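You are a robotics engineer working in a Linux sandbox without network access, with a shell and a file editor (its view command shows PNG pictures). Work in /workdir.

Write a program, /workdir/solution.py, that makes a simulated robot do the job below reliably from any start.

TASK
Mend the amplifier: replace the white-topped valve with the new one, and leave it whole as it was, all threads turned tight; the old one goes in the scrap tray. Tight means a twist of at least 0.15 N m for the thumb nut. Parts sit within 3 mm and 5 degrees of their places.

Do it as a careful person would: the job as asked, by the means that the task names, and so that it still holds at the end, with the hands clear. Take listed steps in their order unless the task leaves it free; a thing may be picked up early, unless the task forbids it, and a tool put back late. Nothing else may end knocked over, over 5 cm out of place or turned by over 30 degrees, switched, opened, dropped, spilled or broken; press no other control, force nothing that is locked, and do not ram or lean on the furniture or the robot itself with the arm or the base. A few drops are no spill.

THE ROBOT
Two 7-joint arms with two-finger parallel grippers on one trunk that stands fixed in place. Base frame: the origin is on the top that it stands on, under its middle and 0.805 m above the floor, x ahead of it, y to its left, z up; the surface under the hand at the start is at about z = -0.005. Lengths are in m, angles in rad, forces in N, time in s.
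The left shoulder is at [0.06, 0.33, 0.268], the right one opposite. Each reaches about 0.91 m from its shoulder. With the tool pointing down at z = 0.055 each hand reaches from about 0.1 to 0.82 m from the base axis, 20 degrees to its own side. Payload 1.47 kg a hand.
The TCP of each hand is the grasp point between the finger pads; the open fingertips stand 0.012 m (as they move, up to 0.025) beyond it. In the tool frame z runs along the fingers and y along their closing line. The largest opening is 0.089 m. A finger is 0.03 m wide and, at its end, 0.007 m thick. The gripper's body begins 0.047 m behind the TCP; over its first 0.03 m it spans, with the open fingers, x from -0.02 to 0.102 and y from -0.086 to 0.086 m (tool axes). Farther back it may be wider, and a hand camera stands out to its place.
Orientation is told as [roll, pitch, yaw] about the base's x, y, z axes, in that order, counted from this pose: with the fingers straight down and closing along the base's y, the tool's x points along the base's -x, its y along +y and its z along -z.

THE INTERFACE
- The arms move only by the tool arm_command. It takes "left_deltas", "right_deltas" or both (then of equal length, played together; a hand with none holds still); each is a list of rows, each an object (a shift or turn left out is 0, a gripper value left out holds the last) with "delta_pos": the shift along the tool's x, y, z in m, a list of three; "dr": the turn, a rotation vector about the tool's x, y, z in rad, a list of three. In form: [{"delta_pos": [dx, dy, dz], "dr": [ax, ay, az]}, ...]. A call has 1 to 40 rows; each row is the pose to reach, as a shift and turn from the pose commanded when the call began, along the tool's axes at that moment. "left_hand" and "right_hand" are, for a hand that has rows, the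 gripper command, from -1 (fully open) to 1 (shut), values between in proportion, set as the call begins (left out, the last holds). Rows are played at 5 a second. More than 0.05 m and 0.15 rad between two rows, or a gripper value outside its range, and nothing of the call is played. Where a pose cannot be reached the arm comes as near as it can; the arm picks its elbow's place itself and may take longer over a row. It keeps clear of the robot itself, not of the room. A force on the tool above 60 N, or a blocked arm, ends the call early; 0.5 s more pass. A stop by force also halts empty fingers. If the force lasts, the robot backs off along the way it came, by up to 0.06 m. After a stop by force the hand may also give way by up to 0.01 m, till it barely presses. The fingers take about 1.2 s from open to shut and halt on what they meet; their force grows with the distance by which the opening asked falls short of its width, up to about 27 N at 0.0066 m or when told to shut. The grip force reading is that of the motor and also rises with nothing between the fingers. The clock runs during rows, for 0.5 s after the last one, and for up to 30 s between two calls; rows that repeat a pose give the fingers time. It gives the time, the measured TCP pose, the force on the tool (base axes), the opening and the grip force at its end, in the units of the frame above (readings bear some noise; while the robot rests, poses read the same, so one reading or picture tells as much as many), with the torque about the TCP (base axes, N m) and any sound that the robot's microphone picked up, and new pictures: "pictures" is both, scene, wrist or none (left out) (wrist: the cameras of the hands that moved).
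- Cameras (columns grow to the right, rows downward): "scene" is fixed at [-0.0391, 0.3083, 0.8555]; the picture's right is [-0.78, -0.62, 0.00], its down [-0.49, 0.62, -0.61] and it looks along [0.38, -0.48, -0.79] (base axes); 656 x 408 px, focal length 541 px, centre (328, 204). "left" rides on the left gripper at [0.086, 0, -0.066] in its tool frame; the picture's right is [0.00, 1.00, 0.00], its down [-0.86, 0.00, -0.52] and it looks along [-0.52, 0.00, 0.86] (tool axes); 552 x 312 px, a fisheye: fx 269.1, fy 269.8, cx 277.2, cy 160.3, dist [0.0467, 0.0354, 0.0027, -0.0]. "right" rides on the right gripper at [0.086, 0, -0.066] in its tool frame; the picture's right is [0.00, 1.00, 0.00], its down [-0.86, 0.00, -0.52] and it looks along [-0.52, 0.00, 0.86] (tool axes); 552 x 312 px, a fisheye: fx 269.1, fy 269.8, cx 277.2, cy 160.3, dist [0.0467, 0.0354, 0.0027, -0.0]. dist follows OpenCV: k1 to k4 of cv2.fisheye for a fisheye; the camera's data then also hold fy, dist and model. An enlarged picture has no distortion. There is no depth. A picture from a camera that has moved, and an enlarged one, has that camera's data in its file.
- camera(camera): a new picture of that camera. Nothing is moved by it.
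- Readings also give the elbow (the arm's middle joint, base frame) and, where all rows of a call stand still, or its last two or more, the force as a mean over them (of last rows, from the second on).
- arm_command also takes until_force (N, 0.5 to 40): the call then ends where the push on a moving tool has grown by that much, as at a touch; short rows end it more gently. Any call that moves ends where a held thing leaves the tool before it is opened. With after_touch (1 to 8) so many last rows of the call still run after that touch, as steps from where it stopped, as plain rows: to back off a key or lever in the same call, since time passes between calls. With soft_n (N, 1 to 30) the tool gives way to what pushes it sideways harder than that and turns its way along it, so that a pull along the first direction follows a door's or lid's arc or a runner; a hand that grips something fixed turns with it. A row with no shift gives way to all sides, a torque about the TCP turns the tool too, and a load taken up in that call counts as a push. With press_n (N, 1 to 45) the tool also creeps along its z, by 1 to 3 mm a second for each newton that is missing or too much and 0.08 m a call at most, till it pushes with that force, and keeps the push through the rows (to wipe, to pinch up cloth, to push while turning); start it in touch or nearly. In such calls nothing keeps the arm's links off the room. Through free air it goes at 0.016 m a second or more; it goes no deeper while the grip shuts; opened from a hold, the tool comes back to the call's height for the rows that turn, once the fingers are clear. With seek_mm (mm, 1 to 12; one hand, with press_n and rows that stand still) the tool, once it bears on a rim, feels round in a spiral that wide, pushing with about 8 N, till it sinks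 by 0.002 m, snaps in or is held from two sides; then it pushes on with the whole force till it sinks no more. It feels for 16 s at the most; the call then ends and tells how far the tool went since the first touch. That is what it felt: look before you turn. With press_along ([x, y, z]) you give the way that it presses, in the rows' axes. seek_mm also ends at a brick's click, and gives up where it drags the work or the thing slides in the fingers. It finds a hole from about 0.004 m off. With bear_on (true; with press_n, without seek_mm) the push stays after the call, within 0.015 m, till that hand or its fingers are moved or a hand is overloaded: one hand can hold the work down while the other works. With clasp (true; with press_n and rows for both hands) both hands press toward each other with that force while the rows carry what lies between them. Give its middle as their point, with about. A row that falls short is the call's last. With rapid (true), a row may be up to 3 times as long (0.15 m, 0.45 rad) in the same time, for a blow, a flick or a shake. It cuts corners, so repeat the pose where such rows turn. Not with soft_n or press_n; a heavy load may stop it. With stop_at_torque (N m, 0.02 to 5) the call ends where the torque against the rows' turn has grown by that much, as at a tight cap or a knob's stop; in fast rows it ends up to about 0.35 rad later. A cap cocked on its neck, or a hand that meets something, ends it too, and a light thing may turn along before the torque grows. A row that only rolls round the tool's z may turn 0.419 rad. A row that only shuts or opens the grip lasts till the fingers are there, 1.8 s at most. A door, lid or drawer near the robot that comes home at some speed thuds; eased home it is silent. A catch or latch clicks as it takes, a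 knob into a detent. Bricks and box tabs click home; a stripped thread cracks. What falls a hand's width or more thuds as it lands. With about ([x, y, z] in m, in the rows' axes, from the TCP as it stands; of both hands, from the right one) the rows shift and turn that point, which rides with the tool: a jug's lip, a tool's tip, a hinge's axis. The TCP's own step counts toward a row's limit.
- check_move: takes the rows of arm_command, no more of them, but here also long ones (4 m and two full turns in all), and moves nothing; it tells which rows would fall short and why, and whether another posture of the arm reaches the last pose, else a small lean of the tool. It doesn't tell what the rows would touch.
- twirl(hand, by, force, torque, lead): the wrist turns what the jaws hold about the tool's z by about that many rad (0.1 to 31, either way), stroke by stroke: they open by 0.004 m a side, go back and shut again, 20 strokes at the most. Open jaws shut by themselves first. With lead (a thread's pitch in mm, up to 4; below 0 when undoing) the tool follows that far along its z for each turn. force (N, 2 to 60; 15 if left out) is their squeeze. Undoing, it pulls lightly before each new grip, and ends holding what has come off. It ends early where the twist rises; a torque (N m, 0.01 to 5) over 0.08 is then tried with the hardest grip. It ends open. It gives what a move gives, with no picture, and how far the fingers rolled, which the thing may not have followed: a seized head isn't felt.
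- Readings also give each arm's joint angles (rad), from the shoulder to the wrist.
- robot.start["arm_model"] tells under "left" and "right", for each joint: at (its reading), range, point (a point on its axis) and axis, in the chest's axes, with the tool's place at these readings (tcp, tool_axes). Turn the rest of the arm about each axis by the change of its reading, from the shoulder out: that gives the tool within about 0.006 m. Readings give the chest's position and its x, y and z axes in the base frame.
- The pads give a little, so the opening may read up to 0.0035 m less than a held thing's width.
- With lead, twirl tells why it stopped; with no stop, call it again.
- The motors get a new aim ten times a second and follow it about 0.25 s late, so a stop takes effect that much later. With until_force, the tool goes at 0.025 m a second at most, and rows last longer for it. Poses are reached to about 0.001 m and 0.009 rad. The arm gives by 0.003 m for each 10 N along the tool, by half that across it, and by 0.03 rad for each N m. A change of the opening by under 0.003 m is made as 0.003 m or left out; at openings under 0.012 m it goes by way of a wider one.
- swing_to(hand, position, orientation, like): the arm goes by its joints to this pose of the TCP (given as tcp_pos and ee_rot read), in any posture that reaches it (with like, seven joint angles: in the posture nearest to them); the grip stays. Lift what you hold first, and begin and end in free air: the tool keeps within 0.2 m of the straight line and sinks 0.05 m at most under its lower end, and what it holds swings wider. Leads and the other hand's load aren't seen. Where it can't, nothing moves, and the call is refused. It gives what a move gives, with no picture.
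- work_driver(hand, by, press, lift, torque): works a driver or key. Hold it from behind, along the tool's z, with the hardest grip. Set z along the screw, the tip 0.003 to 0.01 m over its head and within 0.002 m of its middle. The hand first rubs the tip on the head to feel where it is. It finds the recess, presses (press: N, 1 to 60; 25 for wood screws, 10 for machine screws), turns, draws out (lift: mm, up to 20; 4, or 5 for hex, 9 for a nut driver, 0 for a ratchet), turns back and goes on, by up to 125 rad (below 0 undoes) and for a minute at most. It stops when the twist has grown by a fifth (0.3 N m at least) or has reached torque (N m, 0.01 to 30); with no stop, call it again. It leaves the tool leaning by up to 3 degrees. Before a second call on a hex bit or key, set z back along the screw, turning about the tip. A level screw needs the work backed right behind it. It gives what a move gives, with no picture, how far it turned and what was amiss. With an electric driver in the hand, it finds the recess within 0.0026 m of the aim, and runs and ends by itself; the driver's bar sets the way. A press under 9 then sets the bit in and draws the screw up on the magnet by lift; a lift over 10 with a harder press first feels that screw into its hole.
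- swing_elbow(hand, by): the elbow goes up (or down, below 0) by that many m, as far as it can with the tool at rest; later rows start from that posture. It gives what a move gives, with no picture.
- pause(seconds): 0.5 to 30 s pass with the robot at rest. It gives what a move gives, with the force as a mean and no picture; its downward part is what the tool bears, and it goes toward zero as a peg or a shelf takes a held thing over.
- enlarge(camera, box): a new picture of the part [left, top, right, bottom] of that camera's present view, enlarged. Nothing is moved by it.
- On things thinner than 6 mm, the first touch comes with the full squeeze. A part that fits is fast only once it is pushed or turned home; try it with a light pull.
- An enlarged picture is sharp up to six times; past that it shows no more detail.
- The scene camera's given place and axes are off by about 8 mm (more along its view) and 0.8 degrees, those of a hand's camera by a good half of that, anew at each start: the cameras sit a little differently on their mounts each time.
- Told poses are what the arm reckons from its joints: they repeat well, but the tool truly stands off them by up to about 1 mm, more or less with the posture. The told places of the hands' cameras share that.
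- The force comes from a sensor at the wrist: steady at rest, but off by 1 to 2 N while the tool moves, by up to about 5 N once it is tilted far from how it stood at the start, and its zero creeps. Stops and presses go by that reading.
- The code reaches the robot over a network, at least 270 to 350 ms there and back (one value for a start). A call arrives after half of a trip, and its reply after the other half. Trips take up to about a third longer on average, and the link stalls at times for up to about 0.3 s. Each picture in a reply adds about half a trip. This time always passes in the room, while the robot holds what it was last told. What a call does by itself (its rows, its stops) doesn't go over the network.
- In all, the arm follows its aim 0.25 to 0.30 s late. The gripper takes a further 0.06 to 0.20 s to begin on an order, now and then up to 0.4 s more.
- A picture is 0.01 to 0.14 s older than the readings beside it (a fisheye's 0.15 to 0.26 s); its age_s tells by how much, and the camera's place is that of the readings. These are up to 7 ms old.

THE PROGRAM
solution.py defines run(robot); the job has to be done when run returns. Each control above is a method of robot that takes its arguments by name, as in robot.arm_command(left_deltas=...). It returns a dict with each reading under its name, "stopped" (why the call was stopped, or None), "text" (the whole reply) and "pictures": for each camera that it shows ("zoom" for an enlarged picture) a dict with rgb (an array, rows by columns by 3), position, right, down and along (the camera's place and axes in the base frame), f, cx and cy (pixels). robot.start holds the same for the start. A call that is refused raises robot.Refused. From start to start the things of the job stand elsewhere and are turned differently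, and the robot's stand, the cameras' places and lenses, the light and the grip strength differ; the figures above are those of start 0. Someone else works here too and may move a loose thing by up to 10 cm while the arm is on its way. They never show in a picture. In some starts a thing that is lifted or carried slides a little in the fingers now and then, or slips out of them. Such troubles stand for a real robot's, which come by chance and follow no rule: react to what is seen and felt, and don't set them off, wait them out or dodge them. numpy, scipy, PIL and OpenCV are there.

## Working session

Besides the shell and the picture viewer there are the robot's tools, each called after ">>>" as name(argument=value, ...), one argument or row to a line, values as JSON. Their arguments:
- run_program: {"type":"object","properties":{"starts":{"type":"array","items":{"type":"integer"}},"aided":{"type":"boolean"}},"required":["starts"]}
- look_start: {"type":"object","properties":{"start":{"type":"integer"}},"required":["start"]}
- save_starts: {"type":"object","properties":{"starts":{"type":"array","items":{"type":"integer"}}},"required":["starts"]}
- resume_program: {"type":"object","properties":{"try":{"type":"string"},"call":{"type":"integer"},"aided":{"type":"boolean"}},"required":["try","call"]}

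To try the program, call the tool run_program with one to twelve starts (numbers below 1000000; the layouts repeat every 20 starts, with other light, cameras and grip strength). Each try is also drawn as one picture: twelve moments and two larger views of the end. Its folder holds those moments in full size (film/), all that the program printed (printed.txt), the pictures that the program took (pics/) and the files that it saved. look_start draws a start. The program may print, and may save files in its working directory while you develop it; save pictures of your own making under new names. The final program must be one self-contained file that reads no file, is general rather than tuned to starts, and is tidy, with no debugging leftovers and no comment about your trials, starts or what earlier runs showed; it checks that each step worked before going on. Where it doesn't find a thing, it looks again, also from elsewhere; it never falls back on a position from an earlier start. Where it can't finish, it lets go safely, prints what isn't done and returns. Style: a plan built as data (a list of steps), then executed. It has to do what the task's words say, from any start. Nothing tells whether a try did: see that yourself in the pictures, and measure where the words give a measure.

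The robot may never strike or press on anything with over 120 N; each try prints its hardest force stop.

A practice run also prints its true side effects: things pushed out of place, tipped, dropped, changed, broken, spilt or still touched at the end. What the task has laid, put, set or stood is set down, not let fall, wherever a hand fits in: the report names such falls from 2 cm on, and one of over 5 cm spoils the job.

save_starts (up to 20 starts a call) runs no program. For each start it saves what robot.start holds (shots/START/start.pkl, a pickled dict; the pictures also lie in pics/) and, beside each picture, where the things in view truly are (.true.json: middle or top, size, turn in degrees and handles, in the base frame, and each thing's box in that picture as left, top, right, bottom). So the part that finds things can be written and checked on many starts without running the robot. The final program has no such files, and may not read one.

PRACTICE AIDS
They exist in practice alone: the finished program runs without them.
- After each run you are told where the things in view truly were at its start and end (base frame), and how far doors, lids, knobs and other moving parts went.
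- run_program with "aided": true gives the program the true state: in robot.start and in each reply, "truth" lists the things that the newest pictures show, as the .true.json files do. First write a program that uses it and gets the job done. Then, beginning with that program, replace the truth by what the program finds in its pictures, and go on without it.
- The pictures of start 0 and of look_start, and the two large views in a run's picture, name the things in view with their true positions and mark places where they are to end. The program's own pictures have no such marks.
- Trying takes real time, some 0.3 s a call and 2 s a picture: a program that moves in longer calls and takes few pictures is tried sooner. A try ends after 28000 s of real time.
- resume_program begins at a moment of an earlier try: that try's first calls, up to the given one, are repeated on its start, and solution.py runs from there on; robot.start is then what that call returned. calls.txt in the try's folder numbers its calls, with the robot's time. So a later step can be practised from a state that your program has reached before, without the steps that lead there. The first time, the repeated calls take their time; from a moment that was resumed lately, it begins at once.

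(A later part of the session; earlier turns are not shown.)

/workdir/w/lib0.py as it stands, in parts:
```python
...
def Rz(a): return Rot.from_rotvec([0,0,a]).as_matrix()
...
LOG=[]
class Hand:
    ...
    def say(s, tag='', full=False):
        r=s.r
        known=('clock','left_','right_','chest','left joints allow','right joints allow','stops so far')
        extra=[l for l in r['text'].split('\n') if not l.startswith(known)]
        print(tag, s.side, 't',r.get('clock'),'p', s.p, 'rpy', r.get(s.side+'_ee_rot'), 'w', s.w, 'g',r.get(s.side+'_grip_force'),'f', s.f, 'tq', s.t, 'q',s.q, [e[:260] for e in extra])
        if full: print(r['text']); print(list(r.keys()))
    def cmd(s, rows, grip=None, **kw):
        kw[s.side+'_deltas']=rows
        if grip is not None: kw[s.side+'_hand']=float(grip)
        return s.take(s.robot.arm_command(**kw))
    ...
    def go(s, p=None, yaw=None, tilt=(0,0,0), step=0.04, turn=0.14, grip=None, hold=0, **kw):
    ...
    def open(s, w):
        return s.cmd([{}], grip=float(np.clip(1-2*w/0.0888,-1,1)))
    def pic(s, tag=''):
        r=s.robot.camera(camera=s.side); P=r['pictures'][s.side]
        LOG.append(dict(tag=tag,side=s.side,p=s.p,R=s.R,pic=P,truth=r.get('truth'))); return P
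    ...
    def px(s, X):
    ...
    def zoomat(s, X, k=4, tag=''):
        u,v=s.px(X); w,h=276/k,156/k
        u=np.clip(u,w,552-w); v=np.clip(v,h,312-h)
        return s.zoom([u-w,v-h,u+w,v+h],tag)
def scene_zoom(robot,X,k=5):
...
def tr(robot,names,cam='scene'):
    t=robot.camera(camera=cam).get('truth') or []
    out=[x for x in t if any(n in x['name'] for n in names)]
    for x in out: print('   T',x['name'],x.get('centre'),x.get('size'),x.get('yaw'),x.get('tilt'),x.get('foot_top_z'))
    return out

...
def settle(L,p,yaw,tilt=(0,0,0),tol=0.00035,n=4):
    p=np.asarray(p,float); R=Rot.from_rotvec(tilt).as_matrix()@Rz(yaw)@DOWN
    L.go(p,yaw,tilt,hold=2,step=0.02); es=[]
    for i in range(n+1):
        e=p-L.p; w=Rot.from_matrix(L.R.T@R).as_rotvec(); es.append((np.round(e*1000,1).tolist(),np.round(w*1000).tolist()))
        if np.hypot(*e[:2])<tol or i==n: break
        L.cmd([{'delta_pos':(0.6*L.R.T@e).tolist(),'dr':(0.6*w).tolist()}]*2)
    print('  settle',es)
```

```bash
cd /workdir; sed -i "s/    print('  settle',es)//" w/lib0.py
cat > w/e1.py <<'E'
def probe(L,c,z,Y,offs,depth=9):
    for off in offs:
        q=c+np.array(off[:2]+[0])/1000
        settle(L,q+[0,0,z],Y+off[2]); a=L.p-c; y=L.yaw-Y
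        L.cmd([{'delta_pos':[0,0,0.0015*k]} for k in range(1,int(depth/1.5)+1)],until_force=4); print(off,np.round(a[:2]*1000,1),round(y,3),'->',np.round((L.p-c)*1000,1),L.f,L.t,bool(L.r['stopped']))
        L.go([L.p[0],L.p[1],z],step=0.004)
def main(robot):
    L,Rr=Hand(robot,'left'),Hand(robot,'right')
    H=np.pi/2; c=np.array([0.3087,0.062,0])
    offs=([0,0,0],[1,0,0],[-1,0,0],[0,1,0],[0,-1,0],[2,0,0],[-2,0,0],[0,2,0],[0,-2,0])
    settle(L,c+[0,0,0.1385],H); L.open(0); L.say('bar')
    L.go(c+[0,0,0.177],H,step=0.004)
    probe(L,c,0.176,H,offs)
    settle(L,c+[0,0,0.176],H); L.cmd([{'delta_pos':[0,0,0.002*k]} for k in range(1,23)],until_force=5); L.say('bar down')
    L.open(0.04); L.go(c+[0,0,0.22],H); tr(robot,['bar'],'left')
    L.go([0.3853,0.3098,0.22],H,grip=-0.8); settle(L,[0.3853,0.3098,0.0925],H); L.open(0); L.say('cage')
    L.go([0.3853,0.3098,0.26],H,step=0.02); L.go(c+[0,0,0.26],H,step=0.02); L.go(c+[0,0,0.155],H,step=0.005,until_force=4); L.say()
    probe(L,c,0.153,H,offs)
    settle(L,c+[0,0,0.153],H); L.cmd([{'delta_pos':[0,0,0.002*k]} for k in range(1,13)],until_force=6); L.say('cage down')
    L.open(0.08); L.go(c+[0,0,0.22],H); tr(robot,['cage'],'left')
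    L.go([0.2005,0.12,0.22],H,grip=0.1); settle(L,[0.2005,0.12,0.0316],H); L.open(0); L.go([0.2005,0.12,0.21],H)
    n=np.array([0.309,0.144,0]); L.go(n+[0,0,0.21],H); tr(robot,['nut'],'left')
    probe(L,n,0.181,H,offs)
E
cat w/lib0.py w/e1.py > solution.py
```

```text
(no output)
```

>>> resume_program(
  try="008_start0",
  call=142,
  aided=true,
)

```text
start 0: the program ran to its end; ended at 555 s after 175 calls; force stops 0; side effects: va nut0 is still touched; picture: runs/011_start0/film.png
truly, at the start (base frame, m): valve cage middle [0.309, 0.062, 0.092], turned -90.0 degrees; preamp valve middle [0.309, 0.106, 0.076], turned -90.0 degrees; mains valve middle [0.308, 0.018, 0.08], turned -90.0 degrees; new valve middle [0.182, 0.006, 0.014], turned -73.0 degrees; thumb nut middle [0.309, 0.144, 0.145], turned 70.0 degrees; thumb nut middle [0.308, -0.02, 0.144], turned -90.0 degrees; white-topped valve middle [0.309, 0.062, 0.083], turned -90.0 degrees; scrap tray top [0.266, -0.227, 0.008], turned 77.0 degrees; fret file middle [0.563, 0.024, 0.482], turned -83.0 degrees; guitar slide middle [0.575, 0.181, 0.505], turned -91.0 degrees; amplifier middle [0.339, 0.062, 0.076], turned -90.0 degrees; amplifier leaflet middle [0.543, -0.048, 0.138], turned -94.0 degrees; amplifier board middle [0.293, 0.052, 0.009], turned -90.0 degrees; scrap tray middle [0.266, -0.227, 0.016], turned 77.0 degrees; bench tuner switch middle [0.518, 0.335, 0.039], turned to -0.0 degrees (shut 0.0, open 50.0)
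truly, at the end (base frame, m): keeper bar middle [0.308, 0.062, 0.119], turned -90.0 degrees; valve cage middle [0.309, 0.062, 0.092], turned -90.0 degrees; preamp valve middle [0.308, 0.106, 0.076], turned -90.0 degrees; mains valve middle [0.308, 0.018, 0.08], turned -90.0 degrees; new valve middle [0.183, 0.006, 0.014], turned -73.0 degrees; thumb nut middle [0.309, 0.142, 0.159], turned -164.0 degrees; thumb nut middle [0.2, 0.069, 0.01], turned -64.0 degrees; white-topped valve middle [0.308, 0.062, 0.083], turned -90.0 degrees; scrap tray top [0.266, -0.227, 0.008], turned 77.0 degrees; amplifier middle [0.338, 0.062, 0.076], turned -90.0 degrees; amplifier board middle [0.294, 0.052, 0.009], turned -90.0 degrees; scrap tray middle [0.266, -0.227, 0.016], turned 77.0 degrees; amplifier leaflet middle [0.543, -0.048, 0.138], turned -94.0 degrees; felt polishing block middle [0.24, -0.378, 0.013], turned -90.0 degrees; bench tuner switch middle [0.518, 0.335, 0.039], turned to -0.0 degrees (shut 0.0, open 50.0); open wax tin middle [0.4, -0.379, 0.005], turned 90.0 degrees
truly, parts that move: bench tuner switch turns from 0 (shut) to 50 (open) degrees: -0 at the start, -0 to -0 on the way, -0 at the end; battery tester test button slides from 0 (shut) to 4 (open) mm: -0 at the start, -0 to -0 on the way, -0 at the end; cloths drawer slides from 0 (shut) to 336 (open) mm: 50.4 at the start, 50.4 to 50.4 on the way, 50.4 at the end
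 2.735, -0.087, 0.648, -1.449] []
 left t 383.8 p [0.3093 0.0623 0.155 ] rpy [-0.003, -0.002, 1.571] w 0.054 g 27.0 f [-0.2  0.6 -2.8] tq [-0.11  0.01  0.01] q [0.506, -0.262, 0.312, 2.525, 0.099, 0.866, -0.827] []
[0, 0, 0] [-0.4  0. ] 0.0 -> [ -0.4  -0.2 144.4] [ 0.   0.4 -2.7] [-0.07  0.02  0.01] False
[1, 0, 0] [0.2 0.5] 0.0 -> [  0.1   0.5 144.5] [ 0.1  0.8 -2.8] [-0.15  0.03  0.  ] False
[-1, 0, 0] [-0.7 -0.1] 0.0 -> [ -0.7   0.1 144. ] [ 0.3  0.6 -2.5] [-0.1  -0.03 -0.04] False
[0, 1, 0] [-0.2  1.1] -0.002 -> [ -0.4   0.8 144.3] [ 0.1  0.4 -2.5] [-0.12  0.01  0.01] False
[0, -1, 0] [-0.1 -0.9] 0.007 -> [ -0.2  -0.2 144.1] [ 0.3  0.4 -2.5] [-0.07 -0.03 -0.03] False
[2, 0, 0] [1.7 0.1] -0.002 -> [  2.3  -0.6 149.1] [-0.1  0.4 -2.7] [-0.07  0.    0.  ] True
[-2, 0, 0] [-1.2 -0.3] -0.002 -> [ -0.9  -0.2 144.8] [ 3.1  0.9 -2.2] [-0.07  0.01 -0.24] False
[0, 2, 0] [-0.1  1.5] 0.001 -> [ -0.5   1.  146.9] [ 0.1 -2.4 -3. ] [-0.1  -0.02 -0.01] True
[0, -2, 0] [ 0.7 -1.5] 0.0 -> [  0.7  -1.3 148.5] [-0.1  0.6 -2.7] [-0.09  0.    0.01] True
cage down left t 469.9 p [0.3091 0.0617 0.1353] rpy [-0.002, 0.002, 1.569] w 0.054 g 27.4 f [-0.6  0.8 -1.4] tq [-0.19 -0.02  0.  ] q [0.508, -0.222, 0.314, 2.553, 0.093, 0.799, -0.822] ["stopped in row 12 (left hand): the force on the tool changed by as much as was asked; the commanded pose now lies on the row's line, as far along as the tool got"]
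   T valve cage [0.31, 0.062, 0.092] [0.194, 0.054, 0.091] -90.0 0 [0.047, 0.138]
   T thumb nut [0.308, 0.144, 0.188] [0.023, 0.023, 0.013] -165.0 0 [0.181, 0.195]
   T thumb nut [0.2, 0.069, 0.01] [0.023, 0.023, 0.013] -64.0 0 [0.004, 0.017]
[0, 0, 0] [-0.3  0.1] 0.003 -> [ -0.6   0.2 171.9] [ 0.8  1.1 -0.9] [-0.08  0.11  0.01] True
[1, 0, 0] [ 1.3 -0.2] 0.003 -> [  1.5  -0.2 177. ] [-0.4  0.4  0. ] [-0.1   0.03  0.01] True
[-1, 0, 0] [-0.8 -0.2] -0.004 -> [ -0.6   0.2 172.1] [0. 1. 0.] [-0.06  0.06  0.  ] True
[0, 1, 0] [0.  0.8] 0.005 -> [ -0.2   0.9 176. ] [-0.5  0.3 -0.8] [-0.07 -0.02  0.  ] True
[0, -1, 0] [ 0.5 -1.5] 0.005 -> [  0.1  -1.4 177. ] [-0.5  0.7  0.3] [-0.09 -0.03  0.01] True
[2, 0, 0] [1.9 0.1] -0.004 -> [  2.2  -0.3 177. ] [-0.2  0.4  0. ] [-0.06 -0.01  0.02] True
[-2, 0, 0] [-1.8  0.2] 0.005 -> [ -1.1   0.2 171.9] [0.2 0.2 0.3] [ 0.03 -0.09  0.  ] True
[0, 2, 0] [0.  1.7] -0.004 -> [ -0.1   1.7 176.8] [-0.4  0.6  0. ] [-0.06  0.02  0.  ] True
[0, -2, 0] [ 0.2 -2.2] -0.004 -> [  0.6  -2.1 177. ] [0.  0.4 0.2] [-0.06  0.03  0.02] True
wall 301.19277334213257
```

```bash
cd /workdir; d=$(ls -d runs/* | tail -1); echo $d; tail -1 $d/calls.txt; head -c -1900 $d/printed.txt | cut -c1-200
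```

```text
runs/011_start0
317 554.5 s arm_command
bar left t 274.9 p [0.3087 0.0619 0.1385] rpy [0.005, 0.002, 1.571] w 0.022 g 26.7 f [ 0.1  0.6 -0.1] tq [-0.12  0.01  0.01] q [0.515, -0.227, 0.304, 2.546, 0.099, 0.815, -0.827] []
[0, 0, 0] [ 0.7 -0.5] 0.0 -> [  0.6  -0.2 167. ] [-0.4  0.7 -0.5] [-0.12 -0.04  0.01] False
[1, 0, 0] [0.4 0.2] 0.0 -> [  0.5  -0.2 167.2] [-0.1  0.7 -0.3] [-0.13  0.02 -0.01] False
[-1, 0, 0] [-0.9  0.1] 0.0 -> [ -0.6   0.4 166.6] [ 0.2  0.5 -0.5] [-0.11 -0.02 -0.02] False
[0, 1, 0] [0.2 0.9] 0.0 -> [ -0.1   0.9 166.6] [-0.1  0.3 -0.5] [-0.09 -0.02  0.02] False
[0, -1, 0] [-0.5 -0.6] 0.0 -> [ -0.5  -0.6 166.8] [ 0.1  0.5 -0.5] [-0.09  0.02  0.02] False
[2, 0, 0] [1.7 0. ] 0.0 -> [  1.9  -0.2 172.7] [-0.3  0.4  0.1] [-0.18 -0.03  0.03] True
[-2, 0, 0] [-1.9  0.2] -0.002 -> [ -1.2   0.3 171.6] [1.3 0.8 0. ] [-0.01  0.01 -0.03] True
[0, 2, 0] [0.  1.2] -0.002 -> [  0.1   0.9 171.4] [-0.1 -0.3 -1.1] [-0.17  0.03  0.03] True
[0, -2, 0] [ 0.2 -1.8] 0.0 -> [  0.7  -2.2 172.6] [-0.3  0.4  0. ] [-0.16 -0.03  0.03] True
bar down left t 359.7 p [0.3093 0.0619 0.1388] rpy [0.003, 0.002, 1.571] w 0.022 g 26.6 f [ 0.2  0.5 -0.4] tq [-0.14  0.03  0.03] q [0.518, -0.225, 0.302, 2.546, 0.096, 0.813, -0.826] ["stopped in row
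   T keeper bar [0.309, 0.062, 0.119] [0.18, 0.022, 0.008] -90.0 0 [0.115, 0.123]
cage left t 371.3 p [0.3852 0.3098 0.0921] rpy [-0.002, 0.004, 1.567] w 0.054 g 27.1 f [-2.   1.2  2.2] tq [0.18 0.02 0.11] q [0.279, -0.248, -0.23, 2.735, -0.087, 0.648, -1.449] []
 left t 383.8 p [0.3093 0.0623 0.155 ] rpy [-0.003, -0.002, 1.571] w 0.054 g 27.0 f [-0.2  0.6 -2.8] tq [-0.11  0.01  0.01] q [0.506, -0.262, 0.312, 2.525, 0.099, 0.866, -0.827] []
[0, 0, 0] [-0.4  0. ] 0.0 -> [ -0.4  -0.2 144.4] [ 0.   0.4 -2.7] [-0.07  0.02  0.01] False
[1, 0, 0] [0.2 0.5] 0.0 -> [  0.1   0.5 144.5] [ 0.1  0.8 -2.8] [-0.15  0.03  0.  ] False
[-1, 0, 0] [-0.7 -0.1] 0.0 -> [ -0.7   0.1 144. ] [ 0.3  0.6 -2.5] [-0.1  -0.03 -0.04] False
[0, 1, 0] [-0.2  1.1] -0.002 -> [ -0.4   0.8 144.3] [ 0.1  0.4 -2.5] [-0.12  0.01  0.01] False
[0, -1, 0] [-0.
```

```bash
cd /workdir; 
cat > w/e1.py <<'E'
def main(robot):
    L,Rr=Hand(robot,'left'),Hand(robot,'right')
    n=np.array([0.3085,0.144,0]); A=4.7
    L.go(n+[0,0,0.19],A,turn=0.14); settle(L,n+[0,0,0.181],A); 
    L.cmd([{'delta_pos':[0,0,0.0015*k]} for k in range(1,9)],until_force=4); L.say('on')
    if L.p[2]>0.174:
        L.cmd([{}]*5,press_n=6,seek_mm=3); L.say('seek')
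    a=4.4; m=11
    for i in range(12):
        ex=0.0015 if i==0 else 0
        if i>=7: m=40
        L.cmd([{'delta_pos':[0,0,ex]}]*(0 if m==40 else 4)+[{'dr':[0,0,a*k/m],'delta_pos':[0,0,ex+0.001*a/6.283*k/m]} for k in range(1,m+1)],grip=1,stop_at_torque=0.07); L.say('turn')
        tr(robot,['nut'],'left')
        if L.r['stopped']: break
        L.cmd([{'delta_pos':[0,0,-ex]}]*4+[{'delta_pos':[0,0,-ex],'dr':[0,0,-a*k/11]} for k in range(1,12)],grip=0.23)
        if i>=6: L.open(0)
    L.open(0.034); L.go(yaw=3.0); L.open(0)
    for i in range(14):
        L.cmd([{'dr':[0,0,0.08]}]*3); print(round(L.yaw,3),L.t,L.f,[l for l in L.r['text'].split('\n') if 'heard' in l])
        if i%4==0: tr(robot,['nut'],'left')
    tr(robot,['nut','amplifier'],'left')
    L.open(0.034); L.open(0)
    for i in range(7):
        L.cmd([{'delta_pos':[0,0,-0.0015]}]*3); print(L.p,L.f,L.t)
    tr(robot,['nut','amplifier'],'left')
E
cat w/lib0.py w/e1.py > solution.py
```

```text
(no output)
```

>>> resume_program(
  try="011_start0",
  call=317,
  aided=true,
)

```text
start 0: the program ran to its end; ended at 710 s after 64 calls; force stops 0; side effects: va nut0 is still touched; picture: runs/012_start0/film.png
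truly, at the start (base frame, m): valve cage middle [0.309, 0.062, 0.092], turned -90.0 degrees; preamp valve middle [0.309, 0.106, 0.076], turned -90.0 degrees; mains valve middle [0.308, 0.018, 0.08], turned -90.0 degrees; new valve middle [0.182, 0.006, 0.014], turned -73.0 degrees; thumb nut middle [0.309, 0.144, 0.145], turned 70.0 degrees; thumb nut middle [0.308, -0.02, 0.144], turned -90.0 degrees; white-topped valve middle [0.309, 0.062, 0.083], turned -90.0 degrees; scrap tray top [0.266, -0.227, 0.008], turned 77.0 degrees; fret file middle [0.563, 0.024, 0.482], turned -83.0 degrees; guitar slide middle [0.575, 0.181, 0.505], turned -91.0 degrees; amplifier middle [0.339, 0.062, 0.076], turned -90.0 degrees; amplifier leaflet middle [0.543, -0.048, 0.138], turned -94.0 degrees; amplifier board middle [0.293, 0.052, 0.009], turned -90.0 degrees; scrap tray middle [0.266, -0.227, 0.016], turned 77.0 degrees; bench tuner switch middle [0.518, 0.335, 0.039], turned to -0.0 degrees (shut 0.0, open 50.0)
truly, at the end (base frame, m): valve cage middle [0.307, 0.062, 0.093], turned -89.0 degrees; preamp valve middle [0.306, 0.107, 0.076], turned -89.0 degrees; mains valve middle [0.307, 0.019, 0.081], turned -89.0 degrees; new valve middle [0.183, 0.006, 0.014], turned -73.0 degrees; thumb nut middle [0.306, 0.145, 0.145], turned -25.0 degrees; thumb nut middle [0.201, 0.069, 0.01], turned -64.0 degrees; white-topped valve middle [0.306, 0.063, 0.083], turned -89.0 degrees; scrap tray top [0.266, -0.226, 0.008], turned 77.0 degrees; amplifier middle [0.336, 0.063, 0.077], turned -89.0 degrees; amplifier board middle [0.294, 0.052, 0.009], turned -90.0 degrees; scrap tray middle [0.266, -0.226, 0.016], turned 77.0 degrees; amplifier leaflet middle [0.543, -0.048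, 0.138], turned -94.0 degrees; bench tuner switch middle [0.518, 0.335, 0.039], turned to -0.0 degrees (shut 0.0, open 50.0); felt polishing block middle [0.24, -0.378, 0.013], turned -90.0 degrees; open wax tin middle [0.4, -0.379, 0.005], turned 90.0 degrees; fret file middle [0.563, 0.024, 0.482], turned -83.0 degrees
truly, parts that move: bench tuner switch turns from 0 (shut) to 50 (open) degrees: -0 at the start, -0 to -0 on the way, -0 at the end; battery tester test button slides from 0 (shut) to 4 (open) mm: -0 at the start, -0 to -0 on the way, -0 at the end; cloths drawer slides from 0 (shut) to 336 (open) mm: 50.4 at the start, 50.4 to 50.4 on the way, 50.4 at the end
.023, 0.013] 12.0 0 [0.138, 0.151]
   T thumb nut [0.201, 0.069, 0.01] [0.023, 0.023, 0.013] -64.0 0 [0.004, 0.017]
2.841 [-0.28  0.16 -0.08] [-1.1  0.5 -0.4] []
2.763 [ 0.08 -0.17 -0.06] [-0.4  0.4 -0.4] []
2.688 [-0.24  0.14  0.07] [-0.3  0.9 -0.4] []
2.608 [-0.21  0.19  0.25] [ 0.1  1.  -0.4] []
   T thumb nut [0.308, 0.144, 0.144] [0.023, 0.023, 0.013] -6.0 0 [0.138, 0.151]
   T thumb nut [0.201, 0.069, 0.01] [0.023, 0.023, 0.013] -64.0 0 [0.004, 0.017]
2.529 [-0.05 -0.02  0.21] [ 0.1 -0.4 -0.3] []
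2.449 [-0.05 -0.05  0.39] [ 2.1  0.  -0.8] []
2.372 [-0.09  0.09  0.38] [ 0.   0.  -0.4] []
2.292 [-0.06  0.14  0.4 ] [ 1.  -0.3 -0.5] []
   T thumb nut [0.308, 0.144, 0.144] [0.023, 0.023, 0.013] -22.0 0 [0.138, 0.151]
   T thumb nut [0.201, 0.069, 0.01] [0.023, 0.023, 0.013] -64.0 0 [0.004, 0.017]
2.215 [-0.06  0.07  0.34] [ 0.9 -0.6 -0.6] []
2.131 [-0.08 -0.15  0.24] [ 0.4  0.6 -0.4] []
2.053 [-0.12 -0.06  0.25] [-0.9  0.2 -0.5] []
1.971 [-0.11 -0.05  0.23] [-0.5  0.3 -0.3] []
   T thumb nut [0.308, 0.144, 0.144] [0.023, 0.023, 0.013] -25.0 0 [0.138, 0.151]
   T thumb nut [0.201, 0.069, 0.01] [0.023, 0.023, 0.013] -64.0 0 [0.004, 0.017]
1.887 [-0.09  0.05  0.29] [-0.4  1.1 -0.4] []
   T thumb nut [0.308, 0.144, 0.144] [0.023, 0.023, 0.013] -25.0 0 [0.138, 0.151]
   T thumb nut [0.201, 0.069, 0.01] [0.023, 0.023, 0.013] -64.0 0 [0.004, 0.017]
   T amplifier [0.338, 0.062, 0.076] [0.25, 0.14, 0.145] -90.0 0 [0.004, 0.149]
   T amplifier board [0.294, 0.052, 0.009] [0.74, 0.26, 0.029] -90.0 0 [-0.005, 0.024]
   T amplifier leaflet [0.543, -0.048, 0.138] [0.42, 0.145, 0.287] -94.0 0 [-0.005, 0.282]
[0.3083 0.1448 0.1659] [ 2.3 -0.6 -6.2] [-0.16 -0.15  0.05]
[0.3082 0.1448 0.1659] [ 2.1 -1.2 -8.9] [-0.09 -0.07 -0.03]
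[0.3082 0.1449 0.1659] [  3.1  -2.1 -13.2] [-0.06 -0.1   0.03]
[0.3081 0.1449 0.1659] [  4.3  -2.6 -15.9] [-0.18 -0.15 -0.01]
[0.3072 0.1447 0.1656] [  4.3  -4.4 -19.8] [-0.22 -0.17  0.07]
[0.3065 0.1445 0.1656] [  3.4  -3.8 -20.7] [-0.23 -0.12  0.1 ]
[0.3057 0.1449 0.1664] [  3.2  -5.5 -23.5] [-0.18 -0.1   0.13]
   T thumb nut [0.306, 0.145, 0.145] [0.023, 0.023, 0.013] -25.0 0 [0.138, 0.151]
   T thumb nut [0.201, 0.069, 0.01] [0.023, 0.023, 0.013] -64.0 0 [0.004, 0.017]
   T amplifier [0.336, 0.063, 0.077] [0.25, 0.14, 0.145] -89.0 0 [0.004, 0.15]
   T amplifier board [0.294, 0.052, 0.009] [0.74, 0.26, 0.029] -90.0 0 [-0.005, 0.024]
   T amplifier leaflet [0.543, -0.048, 0.138] [0.42, 0.145, 0.287] -94.0 0 [-0.005, 0.282]
wall 307.259774684906
```

```bash
cd /workdir; d=$(ls -d runs/* | tail -1); echo $d; tail -1 $d/calls.txt; head -c -1900 $d/printed.txt | grep -v "0.069, 0.01" | cut -c1-300 | sed 's/ q \[[^]]*\]//'
```

```text
runs/012_start0
381 710.2 s camera
on left t 564.8 p [0.308  0.1439 0.172 ] rpy [0.0, -0.002, -1.581] w 0.0224 g 26.9 f [0.2 0.7 0.6] tq [-0.05  0.18  0.03] ["stopped in row 8 (left hand): the force on the tool changed by as much as was asked; the commanded pose now lies on the ro
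turn left t 569.5 p [0.3079 0.1441 0.1713] rpy [-0.002, -0.003, 0.297] w 0.022 g 26.7 f [-3.4 -1.5  2.3] tq [-0.04  0.08  0.04] []
   T thumb nut [0.308, 0.144, 0.149] [0.023, 0.023, 0.013] 125.0 0 [0.143, 0.156]
turn left t 579.0 p [0.308  0.1442 0.1708] rpy [-0.004, 0.0, 0.296] w 0.0228 g 26.8 f [-5.  -0.8  1.4] tq [-0.05 -0.06  0.04] []
   T thumb nut [0.308, 0.144, 0.149] [0.023, 0.023, 0.013] -127.0 0 [0.142, 0.155]
turn left t 589.5 p [0.3085 0.1442 0.1699] rpy [0.002, -0.003, 0.293] w 0.0228 g 27.3 f [-0.1  0.  -0.3] tq [-0.03  0.07  0.04] []
   T thumb nut [0.308, 0.144, 0.148] [0.023, 0.023, 0.013] -20.0 0 [0.142, 0.155]
turn left t 600.3 p [0.3083 0.1443 0.169 ] rpy [-0.002, -0.003, 0.3] w 0.022 g 27.2 f [-0.1  0.7 -0.2] tq [-0.09 -0.01  0.02] []
   T thumb nut [0.308, 0.144, 0.147] [0.023, 0.023, 0.013] 88.0 0 [0.141, 0.154]
turn left t 610.5 p [0.3085 0.1443 0.1685] rpy [-0.002, -0.002, 0.295] w 0.0232 g 26.9 f [-0.3 -0.1 -0.2] tq [-0.03 -0.05  0.01] []
   T thumb nut [0.308, 0.144, 0.147] [0.023, 0.023, 0.013] -164.0 0 [0.14, 0.153]
turn left t 621.4 p [0.3085 0.1442 0.1677] rpy [0.002, 0.0, 0.299] w 0.0224 g 26.4 f [ 0.2  0.5 -0.4] tq [-0.06  0.03 -0.01] []
   T thumb nut [0.308, 0.144, 0.146] [0.023, 0.023, 0.013] -56.0 0 [0.139, 0.152]
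turn left t 631.9 p [0.3084 0.1442 0.1672] rpy [-0.002, -0.002, 0.298] w 0.0228 g 27.1 f [ 0.   1.7 -0.9] tq [-0.09  0.    0.03] []
   T thumb nut [0.308, 0.144, 0.145] [0.023, 0.023, 0.013] 52.0 0 [0.139, 0.152]
turn left t 652.7 p [0.308  0.1443 0.1662] rpy [0.0, 0.0, 0.299] w 0.0228 g 26.6 f [-0.2  0.9 -0.4] tq [-0.1   0.02  0.03] []
   T thumb nut [0.308, 0.144, 0.145] [0.023, 0.023, 0.013] 160.0 0 [0.138, 0.151]
turn left t 665.6 p [0.3081 0.1441 0.1657] rpy [0.0, 0.002, 2.196] w 0.022 g 27.0 f [ 1.1  0.3 -0.4] tq [0.   0.09 0.  ] ['stopped in row 24 (left hand): the torque grew by the amount asked; the commanded pose is now the measured one']
   T thumb nut [0.308, 0.144, 0.144] [0.023, 0.023, 0.013] 17.0 0 [0.138, 0.151]
2.922 [ 0.17 -0.08  0.1 ] [ 1.7 -0.1 -0.9] []
   T thumb nut [0.308, 0.144, 0.144] [0.023, 0.023, 0.013] 12.0 0 [0.138, 0.151]
2.841 [-0.28  0.16 -0.08] [-1.1  0.5 -0.4] []
2.763 [ 0.08 -0.17 -0.06] [-0.4  0.4 -0.4] []
2.688 [-0.24  0.14  0.07] [-0.3  0.9 -0.4] []
2.608 [-0.21  0.19  0.25] [ 0.1  1.  -0.4] []
   T thumb nut [0.308, 0.144, 0.144] [0.023, 0.023, 0.013] -6.0 0 [0.138, 0.151]
2.529 [-0.05 -0.02  0.21] [ 0.1 -0.4 -0.3] []
2.449 [-0.05 -0.05  0.39] [ 2.1  0.  -0.8] []
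2.372 [-0.09  0.09  0.38] [ 0.   0.  -0.4] []
```

```bash
cd /workdir; python3 - <<'E'
s=open('w/lib0.py').read()
s=s.replace("""        u,v=s.px(X); w,h=276/k,156/k
        u=np.clip(u,w,552-w); v=np.clip(v,h,312-h)
""","""        u,v=s.px(X); w=276/k
        u=np.clip(u,w,552-w); v=np.clip(v,8,304); h=min(w*0.5,v,312-v)
""")
open('w/lib0.py','w').write(s)
E
cat > w/e1.py <<'E'
def main(robot):
    L,Rr=Hand(robot,'left'),Hand(robot,'right'); H=np.pi/2
    Rr.go([0.25,-0.56,0.40],-1.2); Rr.say()
    L.go([0.22,0.03,0.34],0); L.say()
    L.pic('over'); T=LOG[-1]['truth']
    for y in (-0.17,0.06,0.3): L.zoomat([0.3,y,0.02],2.5,'overz')
    nuts=sorted([np.array(t['centre'])+[0,0,0.0065] for t in T if t['name']=='thumb nut'],key=lambda c:-c[1])
    v=np.array([t['centre'] for t in T if t['name']=='new valve'][0])
    A,B=nuts
    def view(X,yaw,dx,dy,h,tag):
        L.go(X+Rz(yaw)@np.array([dx,dy,h]),yaw,hold=2,turn=0.14); d=np.linalg.norm([0.086-dx,dy,h+0.066])
        L.zoomat(X,min(6,d/0.022),tag); print(tag,L.q)
    view(A,0.3,0,0,0.16,'A'); L.zoomat(B,6,'B')
    for y in (0.3,H,np.pi,3*H): view(A,y,0,0,0.045,'A')
    view(A,np.pi,0.03,0.0,0.13,'A'); L.zoomat(B,6,'B')
    view(A,H,0.08,0,0.045,'A')
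    view(B,H,0.08,0,0.045,'B'); L.zoomat(A,6,'A')
    view(B,H,0,0,0.045,'B')
    L.open(0); L.cmd([{'delta_pos':[0,0,0.0015*k]} for k in range(1,20)],until_force=3); L.say('touch')
    L.cmd([{'delta_pos':[0,0,0.0012]}]*3); L.say('touch')
    LOG.append(dict(tag='touch',p=L.p))
    L.go(L.p+[0,0,0.05],H,grip=-1); L.go([v[0],v[1]+0.06,0.22],H,hold=2); L.zoomat(v,5,'valve')
E
cat w/lib0.py w/e1.py > solution.py
```

```text
(no output)
```

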